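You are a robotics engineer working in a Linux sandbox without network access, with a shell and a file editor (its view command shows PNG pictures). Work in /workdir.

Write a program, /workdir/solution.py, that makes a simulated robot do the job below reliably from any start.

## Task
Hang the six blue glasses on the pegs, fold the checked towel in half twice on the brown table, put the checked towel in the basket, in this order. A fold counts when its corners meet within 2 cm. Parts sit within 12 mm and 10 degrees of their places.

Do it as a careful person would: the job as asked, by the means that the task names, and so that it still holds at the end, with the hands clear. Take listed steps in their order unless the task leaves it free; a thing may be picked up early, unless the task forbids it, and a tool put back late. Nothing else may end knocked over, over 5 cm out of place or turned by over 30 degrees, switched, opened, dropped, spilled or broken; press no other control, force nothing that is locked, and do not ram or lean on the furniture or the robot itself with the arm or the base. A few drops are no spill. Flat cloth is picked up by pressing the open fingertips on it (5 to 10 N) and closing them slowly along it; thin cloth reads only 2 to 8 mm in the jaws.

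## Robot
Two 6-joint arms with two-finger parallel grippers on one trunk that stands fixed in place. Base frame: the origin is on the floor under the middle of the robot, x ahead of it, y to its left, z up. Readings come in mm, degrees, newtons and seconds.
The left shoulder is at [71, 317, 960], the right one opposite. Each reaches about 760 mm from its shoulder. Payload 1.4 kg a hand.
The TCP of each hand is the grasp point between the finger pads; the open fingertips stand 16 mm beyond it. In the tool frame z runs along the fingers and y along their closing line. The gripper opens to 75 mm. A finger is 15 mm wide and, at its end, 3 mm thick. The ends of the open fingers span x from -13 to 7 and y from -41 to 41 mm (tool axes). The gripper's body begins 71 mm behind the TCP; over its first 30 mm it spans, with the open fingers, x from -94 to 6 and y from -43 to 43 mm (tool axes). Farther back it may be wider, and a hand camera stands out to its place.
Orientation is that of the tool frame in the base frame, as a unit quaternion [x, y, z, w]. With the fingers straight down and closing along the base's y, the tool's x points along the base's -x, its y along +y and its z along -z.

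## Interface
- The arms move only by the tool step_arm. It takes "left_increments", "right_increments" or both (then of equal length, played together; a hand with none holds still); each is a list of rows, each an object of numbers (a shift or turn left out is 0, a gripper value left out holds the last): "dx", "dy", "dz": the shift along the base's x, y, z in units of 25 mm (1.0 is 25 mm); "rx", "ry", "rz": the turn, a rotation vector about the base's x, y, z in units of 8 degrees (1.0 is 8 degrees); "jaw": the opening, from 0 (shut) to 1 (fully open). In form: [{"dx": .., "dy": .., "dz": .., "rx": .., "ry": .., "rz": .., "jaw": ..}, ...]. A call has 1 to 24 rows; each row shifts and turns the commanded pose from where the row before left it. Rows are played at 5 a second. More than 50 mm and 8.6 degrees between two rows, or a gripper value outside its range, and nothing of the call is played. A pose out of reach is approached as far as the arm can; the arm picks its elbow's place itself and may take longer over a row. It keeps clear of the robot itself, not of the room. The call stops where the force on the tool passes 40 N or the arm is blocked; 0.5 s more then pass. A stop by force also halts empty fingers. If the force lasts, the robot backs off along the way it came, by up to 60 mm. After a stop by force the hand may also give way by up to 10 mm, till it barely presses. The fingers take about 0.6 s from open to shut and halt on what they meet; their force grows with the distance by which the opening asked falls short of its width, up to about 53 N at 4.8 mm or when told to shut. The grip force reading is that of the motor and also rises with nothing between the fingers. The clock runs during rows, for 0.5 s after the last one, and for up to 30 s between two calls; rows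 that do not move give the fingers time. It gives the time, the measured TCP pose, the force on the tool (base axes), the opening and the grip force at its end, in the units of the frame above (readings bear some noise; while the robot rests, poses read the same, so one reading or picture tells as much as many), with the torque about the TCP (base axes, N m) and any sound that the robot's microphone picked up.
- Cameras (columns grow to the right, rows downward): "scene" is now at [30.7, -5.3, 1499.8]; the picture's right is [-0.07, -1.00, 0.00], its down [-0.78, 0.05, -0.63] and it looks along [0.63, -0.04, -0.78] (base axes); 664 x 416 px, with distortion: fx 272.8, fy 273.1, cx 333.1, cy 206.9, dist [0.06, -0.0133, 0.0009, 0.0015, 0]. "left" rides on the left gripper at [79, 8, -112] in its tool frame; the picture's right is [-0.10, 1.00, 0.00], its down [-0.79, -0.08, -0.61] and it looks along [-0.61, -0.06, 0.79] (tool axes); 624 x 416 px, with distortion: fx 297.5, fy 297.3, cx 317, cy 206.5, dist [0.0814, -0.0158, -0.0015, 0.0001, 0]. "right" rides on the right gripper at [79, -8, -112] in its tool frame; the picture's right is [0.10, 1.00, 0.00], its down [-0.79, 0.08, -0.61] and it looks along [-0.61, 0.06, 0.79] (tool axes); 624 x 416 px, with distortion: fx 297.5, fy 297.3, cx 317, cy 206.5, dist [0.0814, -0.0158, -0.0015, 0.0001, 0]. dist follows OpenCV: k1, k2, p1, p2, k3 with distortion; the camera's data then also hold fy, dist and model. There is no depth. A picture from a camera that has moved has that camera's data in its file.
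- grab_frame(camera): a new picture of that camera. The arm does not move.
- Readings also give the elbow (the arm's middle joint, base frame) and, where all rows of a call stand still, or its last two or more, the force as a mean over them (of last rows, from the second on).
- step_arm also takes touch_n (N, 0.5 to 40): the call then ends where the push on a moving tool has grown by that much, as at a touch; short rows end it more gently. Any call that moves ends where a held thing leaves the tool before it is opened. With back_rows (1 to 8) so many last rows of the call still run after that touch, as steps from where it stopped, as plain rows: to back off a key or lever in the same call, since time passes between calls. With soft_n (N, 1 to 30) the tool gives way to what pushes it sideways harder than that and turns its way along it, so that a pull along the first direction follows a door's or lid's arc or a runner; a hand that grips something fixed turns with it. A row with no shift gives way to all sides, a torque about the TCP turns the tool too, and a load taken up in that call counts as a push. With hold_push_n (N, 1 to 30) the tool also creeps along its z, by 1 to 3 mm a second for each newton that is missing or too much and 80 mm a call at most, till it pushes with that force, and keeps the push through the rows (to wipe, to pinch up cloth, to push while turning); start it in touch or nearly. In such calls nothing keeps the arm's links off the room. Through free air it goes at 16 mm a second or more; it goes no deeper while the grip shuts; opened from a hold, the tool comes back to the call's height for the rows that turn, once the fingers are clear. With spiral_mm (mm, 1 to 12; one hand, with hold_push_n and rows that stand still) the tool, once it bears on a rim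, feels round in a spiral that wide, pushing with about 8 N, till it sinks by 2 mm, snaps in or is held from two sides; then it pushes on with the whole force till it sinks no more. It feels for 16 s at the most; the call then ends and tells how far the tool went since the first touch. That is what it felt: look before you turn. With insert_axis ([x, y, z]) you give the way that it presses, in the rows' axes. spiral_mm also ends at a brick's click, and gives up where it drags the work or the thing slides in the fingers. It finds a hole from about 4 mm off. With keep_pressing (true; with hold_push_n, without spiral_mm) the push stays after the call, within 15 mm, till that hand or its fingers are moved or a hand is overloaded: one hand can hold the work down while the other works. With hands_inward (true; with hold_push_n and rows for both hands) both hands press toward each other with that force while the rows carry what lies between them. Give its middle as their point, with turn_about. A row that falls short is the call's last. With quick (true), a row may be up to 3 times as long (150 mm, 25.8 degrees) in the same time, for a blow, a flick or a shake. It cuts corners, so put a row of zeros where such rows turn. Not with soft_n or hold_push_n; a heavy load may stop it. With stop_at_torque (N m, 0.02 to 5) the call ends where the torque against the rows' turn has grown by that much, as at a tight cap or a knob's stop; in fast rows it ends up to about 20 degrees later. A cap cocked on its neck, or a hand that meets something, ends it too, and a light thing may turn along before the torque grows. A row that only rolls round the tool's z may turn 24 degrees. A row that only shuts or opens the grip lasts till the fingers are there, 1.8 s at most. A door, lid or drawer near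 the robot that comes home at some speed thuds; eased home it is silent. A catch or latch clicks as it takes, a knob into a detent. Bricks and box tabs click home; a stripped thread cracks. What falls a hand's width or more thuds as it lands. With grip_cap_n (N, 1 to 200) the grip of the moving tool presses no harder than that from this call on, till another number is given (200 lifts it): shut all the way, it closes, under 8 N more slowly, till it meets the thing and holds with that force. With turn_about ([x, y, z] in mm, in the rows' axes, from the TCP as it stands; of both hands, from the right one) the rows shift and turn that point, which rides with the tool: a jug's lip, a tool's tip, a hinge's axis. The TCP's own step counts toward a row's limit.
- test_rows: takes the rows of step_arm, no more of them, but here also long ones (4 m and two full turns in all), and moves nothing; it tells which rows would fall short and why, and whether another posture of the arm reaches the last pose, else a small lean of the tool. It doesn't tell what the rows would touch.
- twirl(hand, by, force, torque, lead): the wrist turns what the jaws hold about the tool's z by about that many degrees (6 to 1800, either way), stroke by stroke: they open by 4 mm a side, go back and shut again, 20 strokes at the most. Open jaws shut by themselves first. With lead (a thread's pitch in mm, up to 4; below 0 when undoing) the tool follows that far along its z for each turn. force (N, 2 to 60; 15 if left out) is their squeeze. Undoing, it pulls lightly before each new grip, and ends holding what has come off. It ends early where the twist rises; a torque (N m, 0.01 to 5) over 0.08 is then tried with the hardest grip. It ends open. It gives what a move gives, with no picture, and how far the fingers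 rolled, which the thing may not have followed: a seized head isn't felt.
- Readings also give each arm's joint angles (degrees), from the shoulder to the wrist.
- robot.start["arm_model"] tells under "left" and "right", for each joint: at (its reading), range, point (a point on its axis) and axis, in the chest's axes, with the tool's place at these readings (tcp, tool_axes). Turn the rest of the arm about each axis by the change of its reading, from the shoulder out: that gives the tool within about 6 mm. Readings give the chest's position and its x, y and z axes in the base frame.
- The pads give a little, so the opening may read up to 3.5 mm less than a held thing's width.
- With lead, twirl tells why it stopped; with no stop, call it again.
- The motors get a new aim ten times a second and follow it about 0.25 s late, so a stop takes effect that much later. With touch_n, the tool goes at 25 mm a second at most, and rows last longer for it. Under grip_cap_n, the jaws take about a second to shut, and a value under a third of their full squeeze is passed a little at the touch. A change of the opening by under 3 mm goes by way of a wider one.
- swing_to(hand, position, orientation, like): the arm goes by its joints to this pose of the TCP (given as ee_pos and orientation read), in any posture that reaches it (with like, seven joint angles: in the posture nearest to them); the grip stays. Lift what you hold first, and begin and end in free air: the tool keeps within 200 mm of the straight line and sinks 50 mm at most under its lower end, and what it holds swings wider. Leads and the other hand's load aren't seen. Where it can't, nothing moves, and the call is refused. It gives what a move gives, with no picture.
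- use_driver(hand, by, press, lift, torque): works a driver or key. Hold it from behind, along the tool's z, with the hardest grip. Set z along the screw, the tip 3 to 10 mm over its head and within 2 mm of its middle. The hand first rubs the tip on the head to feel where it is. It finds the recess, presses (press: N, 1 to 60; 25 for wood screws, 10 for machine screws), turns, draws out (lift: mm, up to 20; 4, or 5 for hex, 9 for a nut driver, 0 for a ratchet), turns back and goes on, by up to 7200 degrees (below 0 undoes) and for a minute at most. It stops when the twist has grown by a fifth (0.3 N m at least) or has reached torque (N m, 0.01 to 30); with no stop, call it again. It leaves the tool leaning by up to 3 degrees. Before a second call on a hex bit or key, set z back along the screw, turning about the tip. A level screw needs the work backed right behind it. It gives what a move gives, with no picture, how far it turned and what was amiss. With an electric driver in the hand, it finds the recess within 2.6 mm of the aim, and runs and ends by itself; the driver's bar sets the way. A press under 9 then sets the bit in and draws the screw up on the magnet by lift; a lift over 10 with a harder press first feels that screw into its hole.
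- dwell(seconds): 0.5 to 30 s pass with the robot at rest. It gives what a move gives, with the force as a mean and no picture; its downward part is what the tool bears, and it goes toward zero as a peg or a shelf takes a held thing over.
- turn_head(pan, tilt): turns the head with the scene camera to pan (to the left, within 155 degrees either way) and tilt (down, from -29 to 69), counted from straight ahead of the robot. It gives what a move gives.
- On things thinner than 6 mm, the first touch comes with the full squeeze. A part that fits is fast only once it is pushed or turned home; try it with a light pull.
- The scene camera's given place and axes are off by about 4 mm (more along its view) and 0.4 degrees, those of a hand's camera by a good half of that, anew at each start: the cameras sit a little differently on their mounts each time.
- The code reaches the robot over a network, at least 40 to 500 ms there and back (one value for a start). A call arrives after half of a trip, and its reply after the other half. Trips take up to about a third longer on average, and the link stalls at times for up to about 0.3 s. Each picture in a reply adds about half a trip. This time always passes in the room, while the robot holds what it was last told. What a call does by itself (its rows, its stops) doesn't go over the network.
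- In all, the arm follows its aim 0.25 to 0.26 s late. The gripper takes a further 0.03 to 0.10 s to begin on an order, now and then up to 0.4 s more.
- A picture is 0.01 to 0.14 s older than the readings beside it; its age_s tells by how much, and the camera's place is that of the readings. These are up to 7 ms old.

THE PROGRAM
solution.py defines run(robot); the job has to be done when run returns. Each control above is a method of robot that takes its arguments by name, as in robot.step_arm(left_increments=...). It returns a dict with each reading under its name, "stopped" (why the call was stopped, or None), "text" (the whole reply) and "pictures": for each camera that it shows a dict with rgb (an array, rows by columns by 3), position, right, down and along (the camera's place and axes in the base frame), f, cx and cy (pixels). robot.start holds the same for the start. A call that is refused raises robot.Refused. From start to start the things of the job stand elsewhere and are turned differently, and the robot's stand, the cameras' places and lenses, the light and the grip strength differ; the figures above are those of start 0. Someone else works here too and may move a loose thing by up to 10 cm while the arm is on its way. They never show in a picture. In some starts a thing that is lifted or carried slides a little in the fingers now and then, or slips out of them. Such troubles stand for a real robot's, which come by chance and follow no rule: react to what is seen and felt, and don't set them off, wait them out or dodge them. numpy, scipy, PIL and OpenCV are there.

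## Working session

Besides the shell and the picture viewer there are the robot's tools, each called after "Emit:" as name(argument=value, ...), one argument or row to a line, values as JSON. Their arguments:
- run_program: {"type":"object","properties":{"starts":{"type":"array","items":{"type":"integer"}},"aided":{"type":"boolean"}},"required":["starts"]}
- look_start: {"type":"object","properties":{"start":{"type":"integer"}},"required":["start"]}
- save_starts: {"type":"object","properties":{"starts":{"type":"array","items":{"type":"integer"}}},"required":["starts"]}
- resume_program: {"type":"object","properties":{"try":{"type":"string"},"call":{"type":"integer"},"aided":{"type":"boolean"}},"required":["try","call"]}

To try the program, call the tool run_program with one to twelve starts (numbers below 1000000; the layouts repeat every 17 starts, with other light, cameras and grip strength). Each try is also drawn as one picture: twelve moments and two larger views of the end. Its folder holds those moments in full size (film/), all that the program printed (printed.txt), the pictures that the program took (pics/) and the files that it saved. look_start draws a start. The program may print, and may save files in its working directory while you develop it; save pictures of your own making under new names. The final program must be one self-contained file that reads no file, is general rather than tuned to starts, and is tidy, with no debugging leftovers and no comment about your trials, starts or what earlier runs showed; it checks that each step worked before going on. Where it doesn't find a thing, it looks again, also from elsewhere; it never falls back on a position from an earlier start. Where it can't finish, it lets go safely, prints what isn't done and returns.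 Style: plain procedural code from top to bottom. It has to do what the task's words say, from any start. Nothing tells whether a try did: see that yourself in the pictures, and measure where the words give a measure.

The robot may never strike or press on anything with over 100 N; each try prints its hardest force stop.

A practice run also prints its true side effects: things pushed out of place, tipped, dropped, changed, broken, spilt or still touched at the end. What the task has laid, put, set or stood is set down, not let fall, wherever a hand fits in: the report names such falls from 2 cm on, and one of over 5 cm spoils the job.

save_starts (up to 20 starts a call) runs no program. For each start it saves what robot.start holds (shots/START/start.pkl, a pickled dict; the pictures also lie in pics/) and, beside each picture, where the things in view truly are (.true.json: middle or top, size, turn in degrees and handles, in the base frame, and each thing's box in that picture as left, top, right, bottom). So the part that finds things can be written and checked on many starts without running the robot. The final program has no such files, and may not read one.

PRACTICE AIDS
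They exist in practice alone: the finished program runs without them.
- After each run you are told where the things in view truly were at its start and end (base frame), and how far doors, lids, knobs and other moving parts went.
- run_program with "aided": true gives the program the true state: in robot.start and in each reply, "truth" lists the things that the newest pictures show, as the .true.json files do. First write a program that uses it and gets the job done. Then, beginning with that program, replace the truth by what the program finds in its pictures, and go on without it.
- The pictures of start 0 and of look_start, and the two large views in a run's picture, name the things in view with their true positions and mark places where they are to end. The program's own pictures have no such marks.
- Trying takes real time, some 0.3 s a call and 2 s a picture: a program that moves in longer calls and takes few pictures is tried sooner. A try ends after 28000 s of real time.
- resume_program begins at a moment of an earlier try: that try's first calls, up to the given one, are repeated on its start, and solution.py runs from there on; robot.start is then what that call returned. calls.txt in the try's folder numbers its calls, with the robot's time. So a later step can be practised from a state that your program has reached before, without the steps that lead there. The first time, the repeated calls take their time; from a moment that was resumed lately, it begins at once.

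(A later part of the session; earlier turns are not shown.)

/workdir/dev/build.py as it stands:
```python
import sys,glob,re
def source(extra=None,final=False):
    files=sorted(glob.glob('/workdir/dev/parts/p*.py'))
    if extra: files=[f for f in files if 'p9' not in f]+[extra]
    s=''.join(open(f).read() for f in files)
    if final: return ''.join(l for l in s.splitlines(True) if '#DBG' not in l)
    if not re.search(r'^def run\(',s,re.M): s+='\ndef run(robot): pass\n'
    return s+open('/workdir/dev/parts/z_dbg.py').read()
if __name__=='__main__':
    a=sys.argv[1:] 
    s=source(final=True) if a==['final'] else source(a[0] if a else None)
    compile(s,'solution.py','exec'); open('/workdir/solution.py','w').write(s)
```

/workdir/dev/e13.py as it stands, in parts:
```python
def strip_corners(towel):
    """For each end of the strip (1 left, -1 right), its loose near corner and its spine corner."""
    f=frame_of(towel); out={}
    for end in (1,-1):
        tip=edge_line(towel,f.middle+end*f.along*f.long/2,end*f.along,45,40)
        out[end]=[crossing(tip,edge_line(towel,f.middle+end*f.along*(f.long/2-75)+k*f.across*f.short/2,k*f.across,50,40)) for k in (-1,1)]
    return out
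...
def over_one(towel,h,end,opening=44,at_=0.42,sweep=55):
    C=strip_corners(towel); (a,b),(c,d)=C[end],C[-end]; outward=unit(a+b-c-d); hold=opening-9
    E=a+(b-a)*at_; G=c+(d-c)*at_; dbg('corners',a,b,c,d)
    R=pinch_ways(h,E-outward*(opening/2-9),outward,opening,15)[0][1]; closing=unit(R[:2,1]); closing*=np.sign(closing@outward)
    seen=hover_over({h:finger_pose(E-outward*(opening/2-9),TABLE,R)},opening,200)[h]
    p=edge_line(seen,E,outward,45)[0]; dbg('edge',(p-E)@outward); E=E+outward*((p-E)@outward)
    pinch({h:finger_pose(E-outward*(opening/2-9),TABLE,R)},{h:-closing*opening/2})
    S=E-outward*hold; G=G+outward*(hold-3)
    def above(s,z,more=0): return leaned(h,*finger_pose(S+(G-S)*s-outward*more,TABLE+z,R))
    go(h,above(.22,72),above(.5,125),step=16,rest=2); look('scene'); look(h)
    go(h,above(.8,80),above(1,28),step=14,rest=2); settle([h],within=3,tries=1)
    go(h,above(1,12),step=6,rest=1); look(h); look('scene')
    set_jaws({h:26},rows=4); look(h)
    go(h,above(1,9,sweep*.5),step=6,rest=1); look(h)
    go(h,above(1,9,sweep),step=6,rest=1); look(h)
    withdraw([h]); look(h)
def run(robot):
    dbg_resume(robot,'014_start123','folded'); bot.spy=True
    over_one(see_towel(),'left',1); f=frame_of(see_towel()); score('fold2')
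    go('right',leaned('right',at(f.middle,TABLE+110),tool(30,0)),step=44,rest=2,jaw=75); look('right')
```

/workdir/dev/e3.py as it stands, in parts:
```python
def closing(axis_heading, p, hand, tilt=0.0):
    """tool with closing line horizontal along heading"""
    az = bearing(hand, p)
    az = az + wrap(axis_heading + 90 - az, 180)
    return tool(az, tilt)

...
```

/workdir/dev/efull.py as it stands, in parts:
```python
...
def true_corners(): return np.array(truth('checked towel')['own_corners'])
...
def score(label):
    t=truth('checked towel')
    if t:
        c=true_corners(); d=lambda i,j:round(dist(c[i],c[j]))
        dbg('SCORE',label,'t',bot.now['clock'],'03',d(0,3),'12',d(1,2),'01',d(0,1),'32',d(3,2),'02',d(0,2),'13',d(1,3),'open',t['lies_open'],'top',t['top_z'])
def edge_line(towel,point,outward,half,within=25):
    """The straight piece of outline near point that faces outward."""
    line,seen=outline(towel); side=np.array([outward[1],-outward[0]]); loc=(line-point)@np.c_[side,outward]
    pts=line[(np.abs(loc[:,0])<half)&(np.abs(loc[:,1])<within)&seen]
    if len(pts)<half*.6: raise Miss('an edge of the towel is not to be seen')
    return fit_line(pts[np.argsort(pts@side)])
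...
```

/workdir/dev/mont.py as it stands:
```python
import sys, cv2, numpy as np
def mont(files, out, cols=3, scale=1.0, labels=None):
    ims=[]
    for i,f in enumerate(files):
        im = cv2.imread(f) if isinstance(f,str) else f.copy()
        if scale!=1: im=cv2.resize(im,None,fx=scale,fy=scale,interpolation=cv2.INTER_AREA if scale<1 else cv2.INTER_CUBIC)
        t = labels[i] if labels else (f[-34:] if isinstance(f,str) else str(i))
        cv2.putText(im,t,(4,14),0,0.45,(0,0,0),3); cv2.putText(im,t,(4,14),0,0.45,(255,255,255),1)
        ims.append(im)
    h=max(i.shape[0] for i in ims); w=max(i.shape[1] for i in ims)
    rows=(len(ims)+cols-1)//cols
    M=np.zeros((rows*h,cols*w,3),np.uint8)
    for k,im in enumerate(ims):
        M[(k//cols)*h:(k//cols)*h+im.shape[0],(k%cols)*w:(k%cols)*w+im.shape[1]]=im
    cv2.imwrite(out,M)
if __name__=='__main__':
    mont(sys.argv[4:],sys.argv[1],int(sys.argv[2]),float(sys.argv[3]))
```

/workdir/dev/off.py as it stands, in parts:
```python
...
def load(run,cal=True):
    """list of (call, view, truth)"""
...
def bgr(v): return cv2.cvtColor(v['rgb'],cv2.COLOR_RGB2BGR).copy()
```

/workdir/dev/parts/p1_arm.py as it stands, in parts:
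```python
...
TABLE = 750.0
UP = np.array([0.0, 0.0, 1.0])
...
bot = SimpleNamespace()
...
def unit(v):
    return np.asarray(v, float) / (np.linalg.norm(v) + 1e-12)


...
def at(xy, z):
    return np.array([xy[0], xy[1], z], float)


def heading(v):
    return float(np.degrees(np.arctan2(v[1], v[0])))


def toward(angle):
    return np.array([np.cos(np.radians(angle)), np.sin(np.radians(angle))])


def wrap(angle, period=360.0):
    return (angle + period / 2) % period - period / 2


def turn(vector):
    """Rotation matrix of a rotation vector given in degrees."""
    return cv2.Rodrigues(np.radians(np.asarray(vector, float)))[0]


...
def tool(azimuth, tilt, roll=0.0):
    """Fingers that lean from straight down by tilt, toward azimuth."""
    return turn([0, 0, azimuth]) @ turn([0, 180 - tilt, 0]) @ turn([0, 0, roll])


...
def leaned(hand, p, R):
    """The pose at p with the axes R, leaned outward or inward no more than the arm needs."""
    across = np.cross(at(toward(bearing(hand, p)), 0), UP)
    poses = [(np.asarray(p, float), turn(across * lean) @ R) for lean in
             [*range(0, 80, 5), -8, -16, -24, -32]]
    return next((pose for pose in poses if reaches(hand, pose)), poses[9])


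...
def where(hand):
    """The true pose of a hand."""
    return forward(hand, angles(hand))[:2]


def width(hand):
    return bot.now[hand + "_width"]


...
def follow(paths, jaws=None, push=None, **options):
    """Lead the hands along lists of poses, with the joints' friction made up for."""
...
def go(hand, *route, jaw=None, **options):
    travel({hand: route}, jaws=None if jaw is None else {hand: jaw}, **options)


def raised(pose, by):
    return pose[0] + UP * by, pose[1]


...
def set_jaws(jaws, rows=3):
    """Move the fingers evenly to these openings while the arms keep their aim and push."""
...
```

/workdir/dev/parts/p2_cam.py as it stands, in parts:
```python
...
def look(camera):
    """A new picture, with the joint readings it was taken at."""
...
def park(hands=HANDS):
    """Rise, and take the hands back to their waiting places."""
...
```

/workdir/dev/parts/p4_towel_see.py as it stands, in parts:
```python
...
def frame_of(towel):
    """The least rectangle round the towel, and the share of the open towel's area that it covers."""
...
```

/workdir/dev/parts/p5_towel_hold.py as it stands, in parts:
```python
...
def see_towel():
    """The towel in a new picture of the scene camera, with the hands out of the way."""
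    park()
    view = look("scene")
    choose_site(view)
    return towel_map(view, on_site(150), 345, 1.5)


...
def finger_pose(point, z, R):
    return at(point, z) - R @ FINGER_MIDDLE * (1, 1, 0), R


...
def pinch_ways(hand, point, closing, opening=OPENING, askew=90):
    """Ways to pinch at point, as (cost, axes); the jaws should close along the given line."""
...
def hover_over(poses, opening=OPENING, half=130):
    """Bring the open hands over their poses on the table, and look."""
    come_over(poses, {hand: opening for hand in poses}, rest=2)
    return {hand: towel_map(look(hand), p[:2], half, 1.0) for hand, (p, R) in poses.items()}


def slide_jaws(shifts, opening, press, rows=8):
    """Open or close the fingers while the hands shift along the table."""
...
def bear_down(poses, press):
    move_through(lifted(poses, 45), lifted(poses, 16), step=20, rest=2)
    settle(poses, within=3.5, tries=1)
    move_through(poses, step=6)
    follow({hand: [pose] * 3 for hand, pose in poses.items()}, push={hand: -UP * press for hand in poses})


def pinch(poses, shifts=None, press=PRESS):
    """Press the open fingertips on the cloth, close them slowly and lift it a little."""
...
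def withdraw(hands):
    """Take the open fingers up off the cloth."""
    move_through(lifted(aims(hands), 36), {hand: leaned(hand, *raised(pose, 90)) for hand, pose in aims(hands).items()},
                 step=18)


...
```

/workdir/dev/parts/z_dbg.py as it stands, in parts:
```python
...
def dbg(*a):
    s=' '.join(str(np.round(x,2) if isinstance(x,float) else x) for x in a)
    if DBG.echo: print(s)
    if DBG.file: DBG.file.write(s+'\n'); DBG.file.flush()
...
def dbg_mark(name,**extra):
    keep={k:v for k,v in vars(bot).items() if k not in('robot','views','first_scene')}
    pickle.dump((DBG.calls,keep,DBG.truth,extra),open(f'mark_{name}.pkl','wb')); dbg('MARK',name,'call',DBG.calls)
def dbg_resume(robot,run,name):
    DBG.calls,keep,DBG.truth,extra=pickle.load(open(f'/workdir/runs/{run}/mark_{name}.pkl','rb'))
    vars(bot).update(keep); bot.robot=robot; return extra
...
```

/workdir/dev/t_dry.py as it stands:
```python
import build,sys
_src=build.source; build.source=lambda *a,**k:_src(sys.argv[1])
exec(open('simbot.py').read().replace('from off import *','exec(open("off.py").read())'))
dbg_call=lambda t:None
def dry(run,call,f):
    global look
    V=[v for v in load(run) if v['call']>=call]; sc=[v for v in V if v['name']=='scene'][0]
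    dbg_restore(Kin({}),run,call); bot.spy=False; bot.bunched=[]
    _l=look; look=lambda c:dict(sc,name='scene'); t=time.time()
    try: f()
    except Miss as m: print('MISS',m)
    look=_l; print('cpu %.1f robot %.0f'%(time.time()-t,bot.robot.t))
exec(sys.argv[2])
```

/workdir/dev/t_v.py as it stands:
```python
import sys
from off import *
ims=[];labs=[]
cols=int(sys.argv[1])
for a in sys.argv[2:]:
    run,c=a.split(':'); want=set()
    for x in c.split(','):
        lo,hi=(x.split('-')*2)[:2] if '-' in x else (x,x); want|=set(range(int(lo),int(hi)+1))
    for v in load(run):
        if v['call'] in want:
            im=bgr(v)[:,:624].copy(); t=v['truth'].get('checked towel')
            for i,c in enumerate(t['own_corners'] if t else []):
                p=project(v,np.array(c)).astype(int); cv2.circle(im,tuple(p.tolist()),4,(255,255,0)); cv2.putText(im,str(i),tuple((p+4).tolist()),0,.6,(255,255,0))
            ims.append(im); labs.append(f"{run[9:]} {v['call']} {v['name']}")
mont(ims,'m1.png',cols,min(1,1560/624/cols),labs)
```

View /workdir/dev/m1.png

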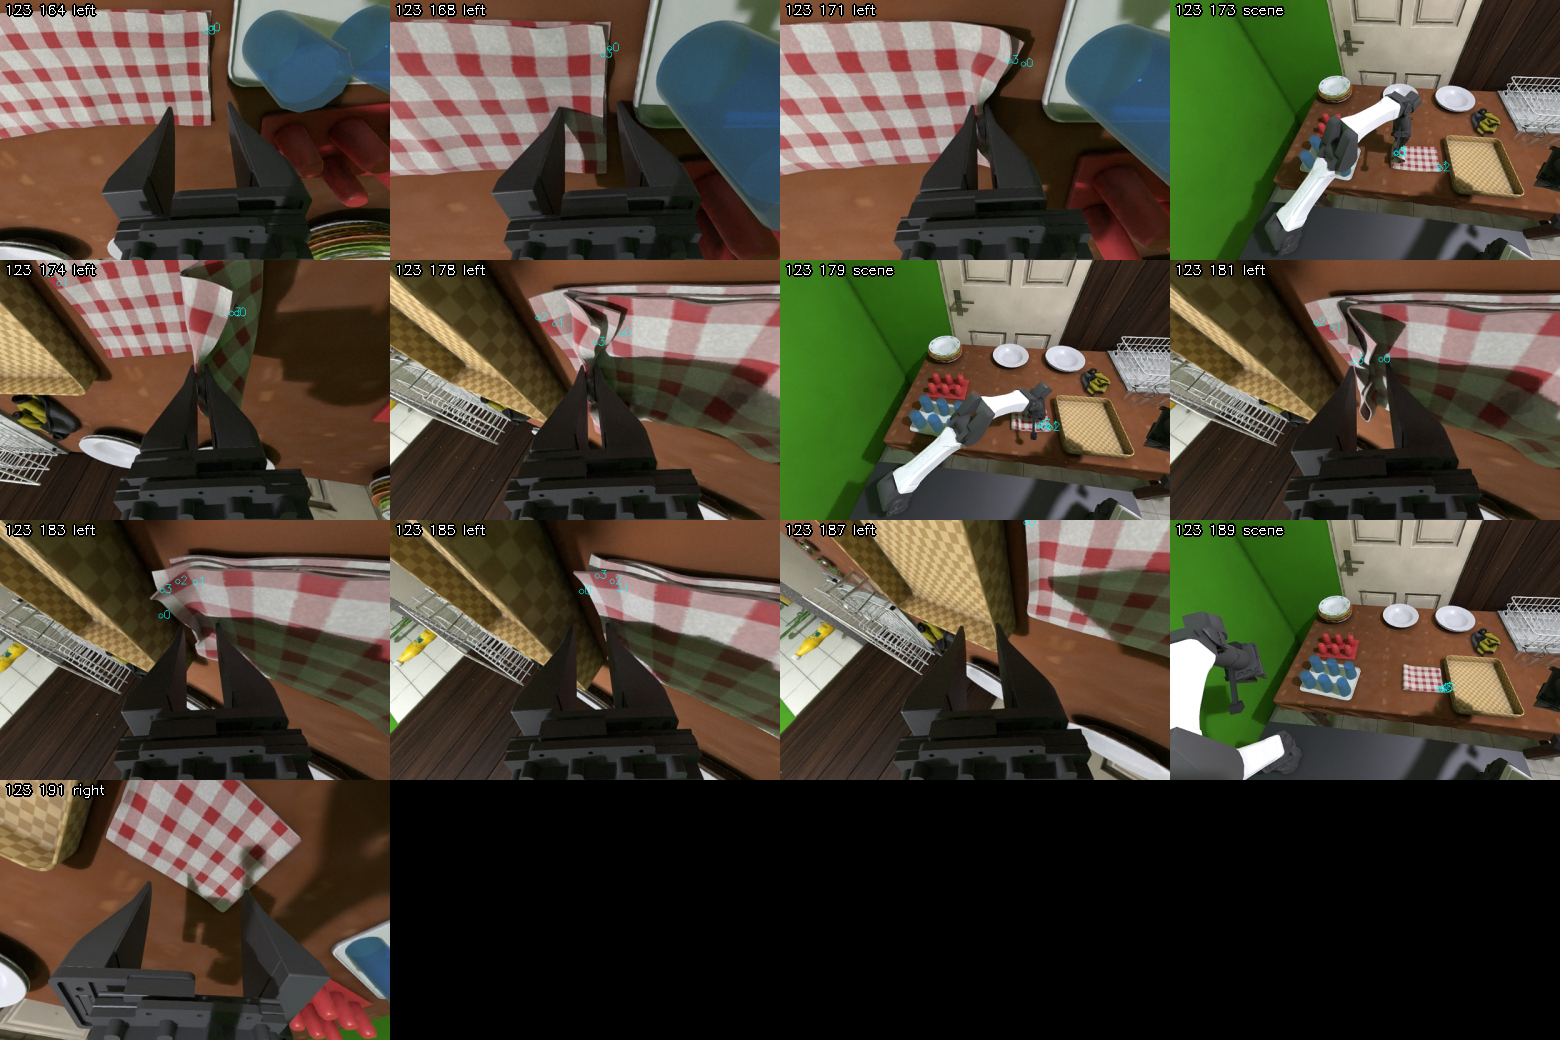

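```bash
cd /workdir/dev; python3 - <<'E'
s=open('e13.py').read()
s=s.replace("G=G+outward*(hold-3)","G=G+outward*(hold+12)")
s=s[:s.index("def run(robot):")]
s+='''
def to_basket(towel,end,opening=50):
    """end: 1 = hold the spine (left side), -1 = hold the open end"""
    f=frame_of(towel); h='right'; hold=opening-9; outward=end*f.along; dbg('pad',f.long,f.short,f.filled)
    E=edge_line(towel,f.middle+outward*f.long/2,outward,45)[0]
    R=pinch_ways(h,E-outward*(opening/2-9),outward,opening,30)[0][1]; closing=unit(R[:2,1]); closing*=np.sign(closing@outward)
    seen=hover_over({h:finger_pose(E-outward*(opening/2-9),TABLE,R)},opening,200)[h]
    p=edge_line(seen,E,outward,45)[0]; dbg('edge',(p-E)@outward); E=E+outward*((p-E)@outward)
    pinch({h:finger_pose(E-outward*(opening/2-9),TABLE,R)},{h:-closing*opening/2})
    L=188-hold; yaw=90*end+wrap(bot.basket[2],90); way=toward(yaw); R1=turn([0,0,yaw-heading(outward)])@R
    last=bot.basket[:2]+way*(94-hold)
    def above(back,height): return leaned(h,*finger_pose(last-way*back,TABLE+height,R1))
    p=bot.arm[h].aim[0]
    go(h,leaned(h,at(p[:2]-outward*25,TABLE+90),R),leaned(h,at(p[:2]-outward*70,TABLE+L+90),R),step=18,rest=1); look('scene'); look(h)
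    go(h,above(L,L+90),step=24,rest=2); look('scene')
    go(h,above(L+20,L+30),above(.5*L,.72*L),step=14,rest=1); look('scene'); look(h)
    go(h,above(15,48),above(0,20),step=14,rest=2); look(h)
    slide_jaws({h:way*opening/2},opening,0); look(h); withdraw([h]); look(h)
def run(robot):
    dbg_resume(robot,'014_start123','folded'); bot.spy=False
    over_one(see_towel(),'left',1); towel=see_towel(); score('fold2'); dbg_mark('twice'); bot.spy=True
    to_basket(towel,1); park(); look('scene'); score('basket')
    go('right',leaned('right',at(bot.basket,TABLE+130),tool(0,0)),step=44,rest=2,jaw=75); look('right')
'''
s=s.replace("; look('scene'); look(h)\n    go(h,above(.8,80)","\n    go(h,above(.8,80)").replace("go(h,above(1,12),step=6,rest=1); look(h); look('scene')","go(h,above(1,12),step=6,rest=1)").replace("set_jaws({h:26},rows=4); look(h)","set_jaws({h:26},rows=4)").replace("    go(h,above(1,9,sweep*.5),step=6,rest=1); look(h)\n","").replace("sweep),step=6,rest=1); look(h)","sweep),step=6,rest=1)")
open('e13.py','w').write(s)
E
cat e_lib.py e13.py > efull.py; python3 build.py efull.py;  python3 t_dry.py efull.py "dry('019_start123',188,lambda:(to_basket(see_towel(),1)))" 2>&1 | tail -5; cp ../runs/014_start123/mark_glasses.pkl ../runs/019_start123/; python3 t_dry.py efull.py "dry('019_start123',188,lambda:(to_basket(see_towel(),1)))" 2>&1 | tail -5
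```

```text
    dbg_restore(Kin({}),run,call); bot.spy=False; bot.bunched=[]
    ~~~~~~~~~~~^^^^^^^^^^^^^^^^^^
  File "sol", line 1838, in dbg_restore
  File "sol", line 1835, in dbg_resume
FileNotFoundError: [Errno 2] No such file or directory: '/workdir/runs/019_start123/mark_glasses.pkl'
site 257.0 [314.6 -45. ] -2 9.64
pad 199.5 150.0 0.94
edge 0.22
PINCH {'right': 3.0}
cpu 0.6 robot 30
```

Emit:
resume_program(
  try="014_start123",
  call=161,
  aided=true,
)

```text
start 123: the program ran to its end; ended at 452 s after 46 calls; force stops 0; side effects: none; picture: runs/020_start123/film.png
truly, at the start (base frame, mm): blue glass middle [458.0, 374.0, 801.0], turned -97.0 degrees; blue glass middle [447.0, 286.0, 801.0], turned -97.0 degrees; blue glass middle [437.0, 199.0, 801.0], turned -97.0 degrees; blue glass middle [368.0, 384.0, 801.0], turned -97.0 degrees; blue glass middle [358.0, 297.0, 801.0], turned -97.0 degrees; blue glass middle [347.0, 210.0, 801.0], turned -97.0 degrees; checked towel middle [471.0, -32.0, 774.0], its own corners [[460.0, -11.0, 751.0], [474.0, -127.0, 763.0], [480.0, -36.0, 813.0], [459.0, 106.0, 751.0]], 21% lying open; towel basket top [440.0, -409.0, 754.0], turned -89.0 degrees; draining tray middle [403.0, 292.0, 755.0], turned -97.0 degrees
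truly, at the end (base frame, mm): blue glass middle [458.0, 374.0, 801.0], turned -97.0 degrees; blue glass middle [447.0, 286.0, 801.0], turned -97.0 degrees; blue glass middle [437.0, 199.0, 801.0], turned -97.0 degrees; blue glass middle [368.0, 384.0, 801.0], turned -97.0 degrees; blue glass middle [358.0, 297.0, 801.0], turned -97.0 degrees; blue glass middle [347.0, 210.0, 801.0], turned -97.0 degrees; checked towel middle [441.0, -412.0, 769.0], its own corners [[389.0, -430.0, 763.0], [423.0, -479.0, 755.0], [408.0, -491.0, 755.0], [420.0, -508.0, 783.0]], 22% lying open; brown table top [646.0, -293.0, 750.0], turned -90.0 degrees; towel basket top [441.0, -409.0, 754.0], turned -89.0 degrees; basket middle [441.0, -409.0, 775.0], turned -89.0 degrees; draining tray middle [403.0, 292.0, 755.0], turned -97.0 degrees; microfibre cloth middle [727.0, -521.0, 767.0], its own corners [[619.0, -488.0, 756.0], [726.0, -523.0, 753.0], [776.0, -563.0, 753.0], [729.0, -525.0, 791.0]], 31% lying open; tumbler middle [610.0, -675.0, 796.0], turned -90.0 degrees; tumbler middle [622.0, -768.0, 796.0], turned -90.0 degrees; glass stand middle [600.0, 310.0, 787.0], turned -90.0 degrees
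```

```bash
cd /workdir/dev; cut -c1-150 ../runs/020_start123/log.txt; python3 t_v.py 4 020_start123:176-220
```

```text
   [162] look scene [[399, 140, 751], [399, -235, 757], [387, -239, 763], [400, 135, 758]] 0.5 765.0
basket [ 426.4 -401.1   -2.2] 0.73
site 257.0 [314.6 -45. ] -2 11.47
corners [384.5 140.1] [525.3 129.6] [ 372.8 -242.5] [ 514.1 -232.6]
   [163] t=362.0 real=6   l:[433.5 123.3 839.1] off[-3.7  0.4 -0.9] rot[-0.4  0.1 -0.7] held[ 0.2  1.9 -0.8 -0.1 -0.3 -0.2] F[0.5, -0.6, 2.0] w44.5/0.
   [164] look left [[399, 140, 751], [399, -235, 757], [387, -239, 763], [400, 135, 758]] 0.5 765.0
edge -0.25
   [165] t=365.1 real=10   l:[437.5 120.9 766.5] off[ 0.3 -1.7  0.5] rot[-0.5 -0.2 -0.9] held[ 0.1  1.2  0.8 -0.6 -0.3 -0. ] F[1.0, 0.0, 1.5] w44.5/0.
   [166] t=366.7 real=13   l:[436.9 120.8 752.7] off[-0.3 -1.8  2.7] rot[-0.5  0.  -0.9] held[ 0.1  1.3  1.1 -1.2 -0.2 -0. ] F[1.0, 0.3, 1.9] w44.5/0.
   [167] t=368.2 real=17   l:[436.7 120.3 751. ] off[-0.5 -2.4  1. ] rot[-0.6 -0.1 -1.2] held[ 0.   3.2  1.8 -2.6  0.5  0.2] F[-1.8, 0.5, 8.8] w44.5/0
   [168] t=371.1 real=26   l:[437.3 105.1 751.1] off[0.7 4.4 1.1] rot[-0.2  0.5  0.1] held[ 0.9  3.   0.1 -1.3  0.4  1.4] F[-3.7, 2.8, 7.6] w8.6/39.4
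   [169] t=373.4 real=32   l:[432.6 101.  766.4] off[-4.   0.3 -7.6] rot[0.1 1.1 0.1] held[ 0.2 -2.  -1.2  1.1 -0.3  0.7] F[0.1, -0.3, -2.1] w8.6/38.4
PINCH {'left': 8.6}
   [170] t=377.4 real=43   l:[428.3 -44.  864.9] off[ -3.8   1.2 -10.1] rot[0.4 1.  0.1] held[ 0.2 -1.3 -0.8  0.  -0.3  0.7] F[3.1, -2.0, -0.4] w8.6/3
   [171] t=381.5 real=54   l:[ 430.6 -195.6  782.8] off[ 2.9 -4.4  4.8] rot[-1.1 -0.4  0.2] held[ 0.2  0.9 -0.2 -0.6 -0.5  0.5] F[-1.5, 1.5, 1.1] w8.6
   [172] t=383.1 real=59   l:[ 426.3 -191.6  774.1] off[-1.3 -0.4 -3.9] rot[-0.2  0.5  0.1] held[ 0.2  0.7  0.4  1.3 -0.3  0.5] F[1.5, -1.1, 0.0] w8.6
   [173] t=384.8 real=64   l:[ 425.5 -191.8  764.3] off[-2.1 -0.6  2.3] rot[-0.4  0.2  0. ] held[ 0.1  1.8 -0.2 -0.4 -0.4  0.5] F[0.9, 0.6, 0.6] w8.6/
   [174] t=386.8 real=70   l:[ 424.8 -191.2  760.4] off[-2.8 -0.  -1.6] rot[-0.4  0.4  0.2] held[ 0.1  1.7 -0.9  0.3 -0.4  0.3] F[0.5, 0.7, 1.0] w25.7
   [175] t=389.9 real=78   l:[ 425.4 -247.   764.6] off[-0.5 -0.8  5.6] rot[-0.5 -0.1  0. ] held[ 0.2  1.9 -1.9 -0.6 -0.6  0.7] F[-3.9, 5.8, 1.1] w25.
   [176] t=392.3 real=83   l:[ 423.4 -245.5  839.4] off[-2.5  0.6 -9.6] rot[0.6 0.9 0. ] held[ 0.1 -2.   1.3 -1.4 -0.6  0.5] F[4.0, -4.9, -0.2] w25.7/
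   [177] look left [[383, -97, 755], [393, -237, 751], [389, -244, 760], [391, -230, 767]] 0.29 779.0
   [178] t=398.4 real=88   l:[251.6 433.  999.7] off[ 1.6  3.  -0.3] rot[-0.7  0.4  0.2] held[ 0.5 -0.4 -0.   0.6 -0.3 -0.5] F[-1.3, -2.0, -2.5] w25.7
   [179] look scene [[383, -97, 755], [393, -237, 751], [389, -244, 760], [391, -230, 767]] 0.29 779.0
basket [ 426.5 -399.9   -1. ] 0.73
site 257.0 [308. -45.] 0 7.5
SCORE fold2 t 398.4 03 134 12 12 01 140 32 16 02 147 13 18 open 0.29 top 779.0
MARK twice call 179
pad 222.0 159.0 0.83
   [180] t=404.2 real=94   r:[421.8 -47.5 842.3] off[-2.8  4.   2.3] rot[ 0.5 -0.4  0.1] held[-0.3  1.3 -0.3 -0.1 -0.6 -0.7] F[-2.5, -1.9, -0.6] w50.3
   [181] look right [[383, -97, 755], [393, -237, 751], [389, -244, 760], [391, -230, 767]] 0.29 779.0
edge -1.52
   [182] t=407.5 real=98   r:[420.7 -48.6 764.5] off[-3.8  4.5 -1.5] rot[ 0.4 -0.3  0.9] held[-0.6  1.6 -0.4  0.3 -0.6 -0.4] F[-0.7, 0.4, 0.9] w50.3/0
   [183] t=409.0 real=99   r:[419.2 -52.4 762.1] off[-5.4  0.7 -3.9] rot[-0.1  0.5  0.7] held[-0.6  1.6 -2.   1.4 -0.6 -0.3] F[-4.4, -2.1, -1.0] w50.3
   [184] t=410.7 real=101   r:[423.6 -49.6 752. ] off[-1.   3.5  2. ] rot[ 0.5 -0.5  0.6] held[-0.6  1.7  0.3 -0.3 -0.6 -0.4] F[0.5, 0.4, 1.4] w50.3/0
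   [185] t=412.2 real=105   r:[423.  -50.4 748.7] off[-1.6  2.6 -1.3] rot[ 0.4 -0.4  0.7] held[-0.6  3.6  0.8 -1.4  0.3 -0.3] F[-1.1, -0.3, 8.4] w49.9
   [186] look right [[383, -97, 755], [393, -237, 751], [389, -244, 760], [391, -230, 767]] 0.29 780.0
   [187] t=415.7 real=117   r:[424.5 -63.2 750.5] off[-0.1 14.9  0.5] rot[ 2.6 -0.5  0.4] held[-1.1  1.3  1.7 -1.   2.2 -1.4] F[2.4, 4.3, 6.6] w2.7/50
   [188] t=418.0 real=125   r:[418.8 -74.2 768.5] off[-5.8  3.9 -5.5] rot[0.9 1.3 0.5] held[-0.5 -1.7 -1.4  1.3  0.6 -0.6] F[0.2, -0.2, -1.5] w2.7/49.
   [189] look right [[384, -95, 756], [394, -236, 751], [389, -242, 760], [401, -224, 766]] 0.26 787.0
PINCH {'right': 2.7}
   [190] t=422.4 real=141   r:[ 429.  -143.8  982.9] off[ 4.5  4.3 -4.1] rot[ 0.9 -0.4  0.4] held[-0.3 -1.3 -1.   2.2  0.  -0.6] F[-0.2, -0.3, -3.0] w
   [191] look scene [[412, -121, 926], [429, -145, 786], [418, -149, 786], [436, -175, 813]] 0.1 1002.0
   [192] look right [[411, -120, 927], [429, -139, 786], [418, -144, 786], [435, -171, 812]] 0.09 1002.0
   [193] t=428.2 real=162   r:[ 416.5 -492.9  988.7] off[-2.3  0.9  1.7] rot[0.2 0.2 0.2] held[-0.2  1.3 -1.1  0.5 -0.6 -0.7] F[-3.8, 3.4, -2.9] w2.7/
   [194] look scene [[404, -475, 900], [424, -493, 792], [414, -495, 792], [436, -524, 820]] 0.1 1012.0
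   [195] t=432.8 real=176   r:[ 419.6 -419.6  849.8] off[-0.6  0.7 -6.1] rot[ 0.5  0.5 -0.2] held[ 0.3 -1.8  0.9 -0.6 -0.4  0.8] F[3.9, -2.4, -0.5] w2
   [196] look scene [[394, -470, 767], [424, -487, 755], [408, -494, 755], [417, -532, 755]] 0.16 868.0
   [197] look right [[394, -470, 767], [424, -487, 755], [408, -494, 755], [417, -532, 755]] 0.16 868.0
   [198] t=437.5 real=191   r:[ 421.1 -344.7  769.4] off[-0.4  2.1 -0.6] rot[ 0.5 -0.3 -0.1] held[ 0.2  1.3  0.4 -0.4 -0.3  0.7] F[-0.8, -0.4, 1.8] w2
   [199] look right [[392, -428, 765], [423, -479, 755], [408, -491, 755], [418, -507, 782]] 0.21 809.0
   [200] t=440.9 real=207   r:[ 420.4 -320.4  766.7] off[-1.5  1.4 -3.3] rot[ 0.6 -0.2  0.1] held[ 0.3 -0.   0.1  0.  -0.2  0.7] F[2.4, -0.8, -0.9] w4
   [201] look right [[390, -428, 763], [423, -479, 755], [408, -491, 755], [419, -508, 783]] 0.21 807.0
   [202] t=444.0 real=216   r:[ 422.5 -319.2  858.1] off[ 0.7  2.6 -1.9] rot[ 0.6 -0.2  0.2] held[ 0.1 -1.1 -1.3  1.5 -0.2  0.6] F[-0.9, -1.0, -1.1] w
   [203] look right [[389, -430, 763], [423, -479, 755], [408, -491, 755], [420, -508, 783]] 0.22 806.0
   [204] t=447.2 real=221   r:[ 249.3 -430.9 1002.1] off[-0.7 -0.9  2.1] rot[-0.7 -0.2  0.3] held[-0.3 -0.5  1.1  1.  -1.  -0.4] F[0.8, -1.0, 1.4] w49
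   [205] look scene [[389, -430, 763], [423, -479, 755], [408, -491, 755], [420, -508, 783]] 0.22 806.0
SCORE basket t 447.2 03 86 12 19 01 60 32 35 02 64 13 40 open 0.22 top 806.0
   [206] t=450.7 real=226   r:[ 424.2 -400.   880.1] off[-2.3 -0.1  0.1] rot[-0.6 -0.   0.7] held[-0.   1.7 -2.2  1.6 -0.5 -0.4] F[-3.5, 1.5, -0.4] w7
   [207] look right [[389, -430, 763], [423, -479, 755], [408, -491, 755], [420, -508, 783]] 0.22 806.0
END real 227.06
```

View /workdir/dev/m1.png

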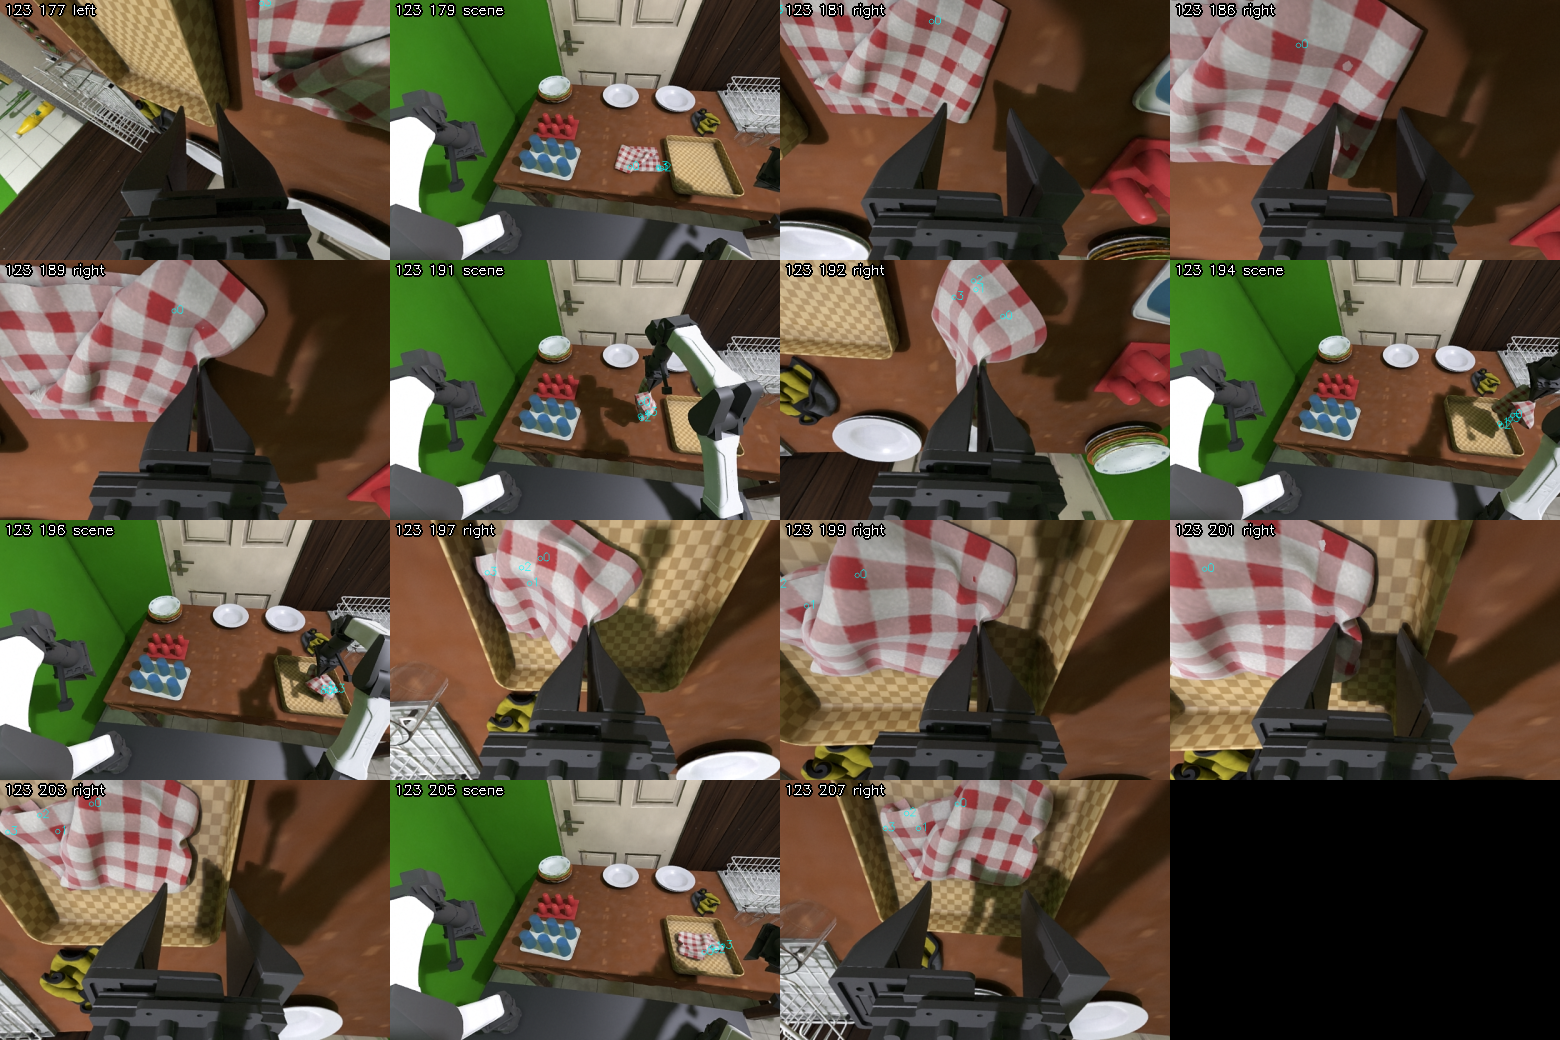

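```bash
cd /workdir/dev; cat > t_z.py <<'E'
import sys
from off import *
ims=[];labs=[]
cols=int(sys.argv[1]); x0,y0,x1,y1=map(int,sys.argv[2].split(','))
for a in sys.argv[3:]:
    run,c=a.split(':'); want=set()
    for x in c.split(','):
        lo,hi=(x.split('-')*2)[:2] if '-' in x else (x,x); want|=set(range(int(lo),int(hi)+1))
    for v in load(run):
        if v['call'] in want and v['name']!='scene':
            im=(255*(bgr(v)[y0:y1,x0:x1]/255.)**0.7).astype(np.uint8); k=1560/cols/(x1-x0)
            ims.append(cv2.resize(im,None,fx=k,fy=k,interpolation=cv2.INTER_CUBIC)); labs.append(f"{run[9:]} {v['call']} {v['name']}")
mont(ims,'m1.png',cols,1,labs)
E
python3 t_z.py 3 200,0,460,260 019_start123:168,171,174,178,181,183
```

```text
(no output)
```

View /workdir/dev/m1.png

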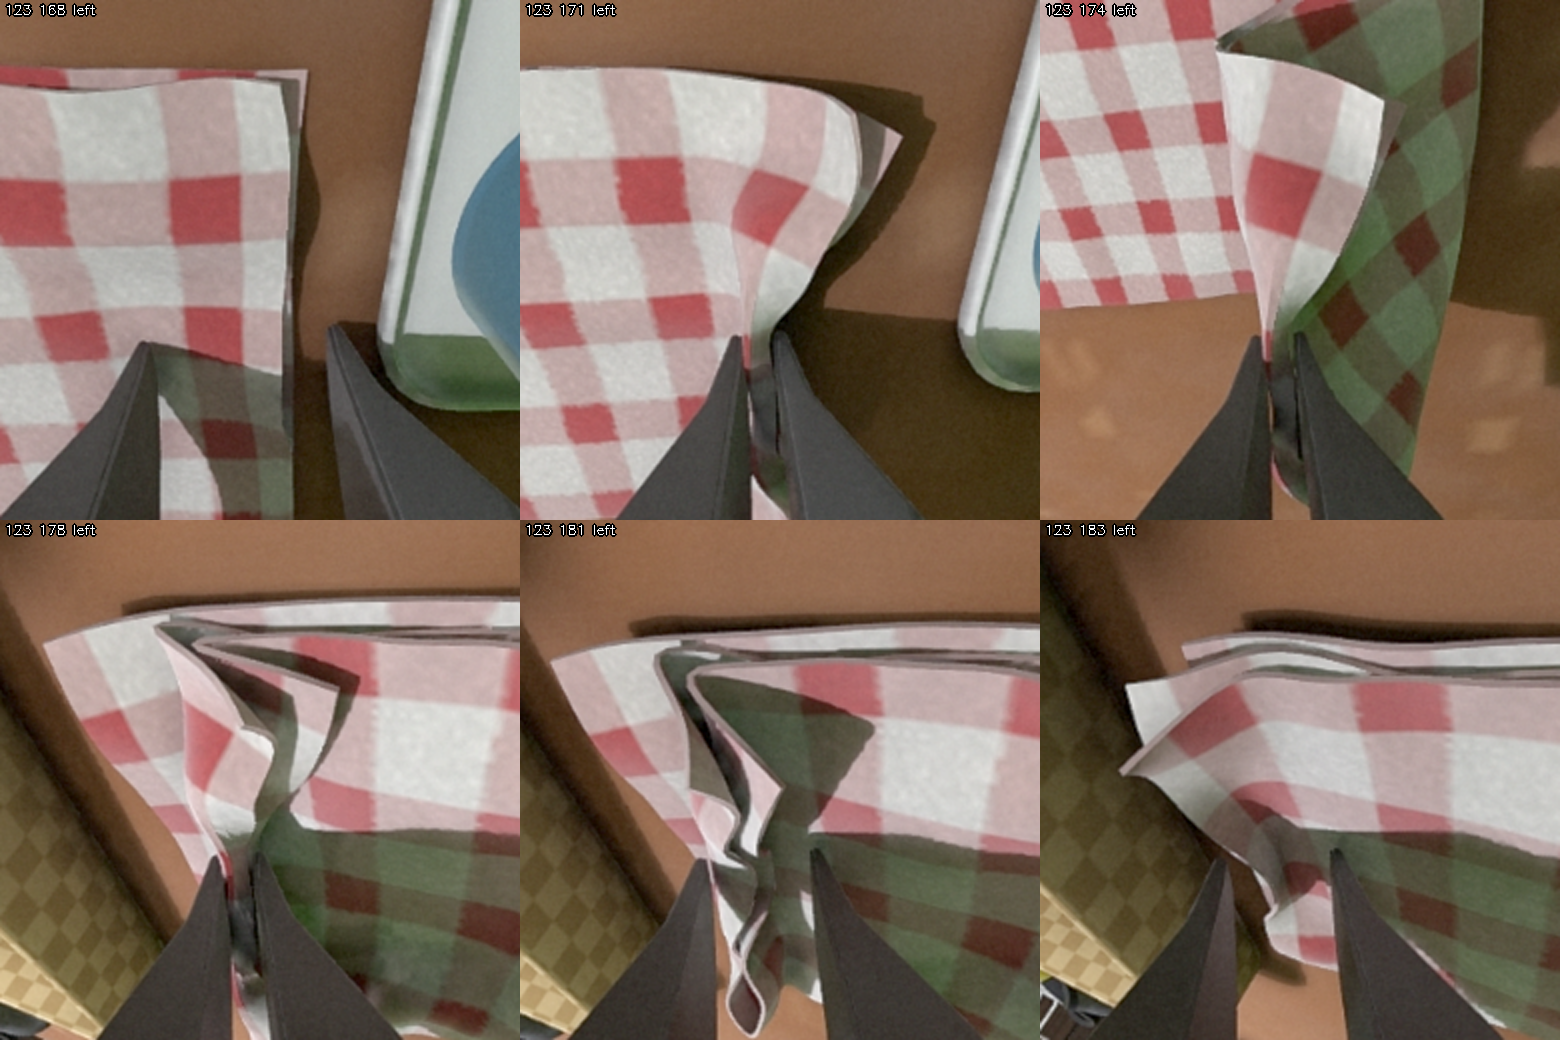

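```bash
cd /workdir/dev; cat > e14.py <<'E'
def trial(h,E,outward,R,opening,roll,press):
    pose=finger_pose(E-outward*(opening/2-9),TABLE,R)
    seen=hover_over({h:pose},opening,200)[h]
    p=edge_line(seen,E,outward,45,35)[0]; E=E+outward*((p-E)@outward); c0=true_corners()
    R1=turn(np.cross(UP,at(outward,0))*roll)@R
    pose=finger_pose(E-outward*(opening/2-9),TABLE,R1)
    bear_down({h:pose},press); Rn=where(h)[1]; r0=-np.degrees(np.arcsin(Rn[2,1]*np.sign(Rn[:2,1]@outward))); z0=where(h)[0][2]
    slide_jaws({h:-outward*opening/2},0,press); Rn=where(h)[1]; r1=-np.degrees(np.arcsin(Rn[2,1]*np.sign(Rn[:2,1]@outward)))
    p=bot.arm[h].aim[0]
    follow({h:[raised(bot.arm[h].aim,by) for by in (0,0,3,8,16,24)]})
    go(h,(p+at(-outward*60,85),R),step=18,rest=1); look(h); c=true_corners(); w=width(h)
    dbg('TRIAL opening',opening,'roll',roll,'press',press,'read roll',r0,r1,'z',z0,'before',(c0[0]-c0[3]),'w',w,'->',c[0]-c[3],'z0',c[0,2])
    go(h,(p+at(outward*4,22),R),(p+at(outward*4,6),R),step=18,rest=1)
    set_jaws({h:24},rows=3); go(h,(p+at(outward*60,3),R),step=10); withdraw([h])
    return E
def run(robot):
    dbg_resume(robot,'014_start123','folded'); bot.spy=False
    C=strip_corners(see_towel()); (a,b),(c,d)=C[1],C[-1]; outward=unit(a+b-c-d); E=a+(b-a)*.42; R=tool(heading(outward)-90,0)
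    for t in [(44,2,7),(44,0,16),(44,2,16),(44,4,16),(44,4,7),(44,-2,16),(44,0,7),(44,-2,7)]:
        E=trial('left',E,outward,R,*t)
E
cat e_lib.py e13.py e14.py > efull.py; python3 build.py efull.py; python3 -c "
from off import *
o=np.array([0,1.]); R=turn(np.cross(UP,at(o,0))*2)@tool(0,0); print((R@[0,22,0]).round(2))"
```

```text
[ 0.  22.  -0.8]
```

Emit:
resume_program(
  try="014_start123",
  call=161,
  aided=true,
)

```text
start 123: the program ran to its end; ended at 388 s after 16 calls; force stops 0; side effects: none; picture: runs/021_start123/film.png
truly, at the start (base frame, mm): blue glass middle [458.0, 374.0, 801.0], turned -97.0 degrees; blue glass middle [447.0, 286.0, 801.0], turned -97.0 degrees; blue glass middle [437.0, 199.0, 801.0], turned -97.0 degrees; blue glass middle [368.0, 384.0, 801.0], turned -97.0 degrees; blue glass middle [358.0, 297.0, 801.0], turned -97.0 degrees; blue glass middle [347.0, 210.0, 801.0], turned -97.0 degrees; checked towel middle [471.0, -32.0, 774.0], its own corners [[460.0, -11.0, 751.0], [474.0, -127.0, 763.0], [480.0, -36.0, 813.0], [459.0, 106.0, 751.0]], 21% lying open; towel basket top [440.0, -409.0, 754.0], turned -89.0 degrees; draining tray middle [403.0, 292.0, 755.0], turned -97.0 degrees
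truly, at the end (base frame, mm): blue glass middle [447.0, 292.0, 801.0], turned -96.0 degrees; blue glass middle [436.0, 210.0, 801.0], turned -92.0 degrees; blue glass middle [357.0, 301.0, 801.0], turned -96.0 degrees; blue glass middle [348.0, 214.0, 801.0], turned -96.0 degrees; checked towel middle [454.0, -28.0, 754.0], its own corners [[413.0, 159.0, 751.0], [397.0, -210.0, 758.0], [384.0, -212.0, 761.0], [406.0, 160.0, 756.0]], 49% lying open; brown table top [646.0, -293.0, 750.0], turned -90.0 degrees; towel basket top [441.0, -409.0, 754.0], turned -89.0 degrees; draining tray middle [402.0, 297.0, 755.0], turned -96.0 degrees; glass stand middle [600.0, 310.0, 787.0], turned -90.0 degrees; basket middle [441.0, -409.0, 775.0], turned -89.0 degrees
CRASH Miss('an edge of the towel is not to be seen')
```

```bash
cd /workdir/dev; grep -v "^   \[" ../runs/021_start123/log.txt | cut -c1-200; python3 t_z.py 4 120,0,520,270 021_start123:163-300
```

```text
basket [ 426.4 -401.1   -2.2] 0.73
site 257.0 [314.6 -45. ] -2 11.47
TRIAL opening 44 roll 2 press 7 read roll 2.38 0.98 z 750.7 before [-1.  5. -7.] w 3.1 -> [4. 6. 0.] z0 845.0
CRASH Traceback (most recent call last):
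  File "solution.py", line 1866, in run
    try: _run(Proxy(robot))
         ~~~~^^^^^^^^^^^^^^
  File "solution.py", line 1812, in run
    E=trial('left',E,outward,R,*t)
  File "solution.py", line 1796, in trial
    p=edge_line(seen,E,outward,45,35)[0]; E=E+outward*((p-E)@outward); c0=true_corners()
      ~~~~~~~~~^^^^^^^^^^^^^^^^^^^^^^
  File "solution.py", line 1567, in edge_line
    if len(pts)<half*.6: raise Miss('an edge of the towel is not to be seen')
                         ^^^^^^^^^^^^^^^^^^^^^^^^^^^^^^^^^^^^^^^^^^^^^^^^^^^^
<run_path>.Miss: an edge of the towel is not to be seen

END real 110.53
```

View /workdir/dev/m1.png

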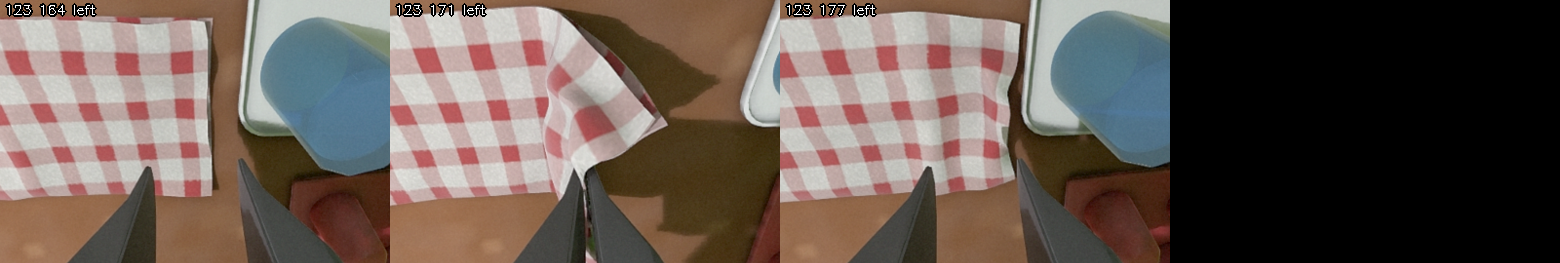

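```bash
cd /workdir/dev; python3 - <<'E'
s=open('e14.py').read()
s=s.replace("""    go(h,(p+at(outward*4,22),R),(p+at(outward*4,6),R),step=18,rest=1)
    set_jaws({h:24},rows=3); go(h,(p+at(outward*60,3),R),step=10); withdraw([h])
    return E""","""    go(h,(p+at(-outward*3,22),R),(p+at(-outward*3,8),R),step=18,rest=1)
    slide_jaws({h:outward*26},52,0,rows=5)
    return E""")
s=s.replace("p=edge_line(seen,E,outward,45,35)[0]; E=E+outward*((p-E)@outward); c0=true_corners()","""c0=true_corners()
    try: p=edge_line(seen,E,outward,30,35)[0]; E=E+outward*((p-E)@outward)
    except Miss: dbg('no edge')""")
s=s.replace("[(44,2,7),(44,0,16),(44,2,16),(44,4,16),(44,4,7),(44,-2,16),(44,0,7),(44,-2,7)]","[(44,2,16),(44,4,16),(44,0,16),(44,4,7),(44,-2,16),(44,0,7)]")
open('e14.py','w').write(s)
E
cat e_lib.py e13.py e14.py > efull.py; python3 build.py efull.py
```

```text
(no output)
```

Emit:
resume_program(
  try="014_start123",
  call=161,
  aided=true,
)

```text
start 123: the program ran to its end; ended at 488 s after 68 calls; force stops 0; side effects: red towel is still touched; picture: runs/022_start123/film.png
truly, at the start (base frame, mm): blue glass middle [458.0, 374.0, 801.0], turned -97.0 degrees; blue glass middle [447.0, 286.0, 801.0], turned -97.0 degrees; blue glass middle [437.0, 199.0, 801.0], turned -97.0 degrees; blue glass middle [368.0, 384.0, 801.0], turned -97.0 degrees; blue glass middle [358.0, 297.0, 801.0], turned -97.0 degrees; blue glass middle [347.0, 210.0, 801.0], turned -97.0 degrees; checked towel middle [471.0, -32.0, 774.0], its own corners [[460.0, -11.0, 751.0], [474.0, -127.0, 763.0], [480.0, -36.0, 813.0], [459.0, 106.0, 751.0]], 21% lying open; towel basket top [440.0, -409.0, 754.0], turned -89.0 degrees; draining tray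 middle [403.0, 292.0, 755.0], turned -97.0 degrees
truly, at the end (base frame, mm): blue glass middle [437.0, 199.0, 801.0], turned -97.0 degrees; blue glass middle [368.0, 384.0, 801.0], turned -97.0 degrees; blue glass middle [358.0, 297.0, 801.0], turned -97.0 degrees; blue glass middle [347.0, 210.0, 801.0], turned -97.0 degrees; checked towel middle [449.0, -48.0, 754.0], its own corners [[435.0, 107.0, 752.0], [395.0, -229.0, 751.0], [383.0, -222.0, 754.0], [421.0, 131.0, 762.0]], 45% lying open; brown table top [646.0, -293.0, 750.0], turned -90.0 degrees; towel basket top [441.0, -409.0, 754.0], turned -89.0 degrees; draining tray middle [403.0, 292.0, 755.0], turned -97.0 degrees; glass stand middle [600.0, 310.0, 787.0], turned -90.0 degrees; basket middle [441.0, -409.0, 775.0], turned -89.0 degrees
```

```bash
cd /workdir/dev; grep -v "^   \[" ../runs/022_start123/log.txt | cut -c1-200; python3 t_z.py 4 120,0,520,270 022_start123:163-300
```

```text
basket [ 426.4 -401.1   -2.2] 0.73
site 257.0 [314.6 -45. ] -2 11.47
TRIAL opening 44 roll 2 press 16 read roll 1.97 0.74 z 749.1 before [-1.  5. -7.] w 3.1 -> [ 18.  -8. -16.] z0 828.0
TRIAL opening 44 roll 4 press 16 read roll 3.81 1.9 z 749.51 before [ 5.  5. -4.] w 2.7 -> [ 8.  8. 12.] z0 862.0
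TRIAL opening 44 roll 0 press 16 read roll -0.38 -1.04 z 749.72 before [ 4.  5. -5.] w 2.7 -> [9. 7. 3.] z0 854.0
TRIAL opening 44 roll 4 press 7 read roll 4.36 2.64 z 751.48 before [ 3.  6. -7.] w 3.1 -> [  0.   4. -10.] z0 838.0
TRIAL opening 44 roll -2 press 16 read roll -1.74 -3.1 z 750.08 before [ 6.  3. -6.] w 3.1 -> [ -8.   4. -18.] z0 821.0
TRIAL opening 44 roll 0 press 7 read roll -0.03 -1.76 z 751.73 before [  5.  -4. -22.] w 3.1 -> [  0. -11. -15.] z0 824.0
END real 454.85
```

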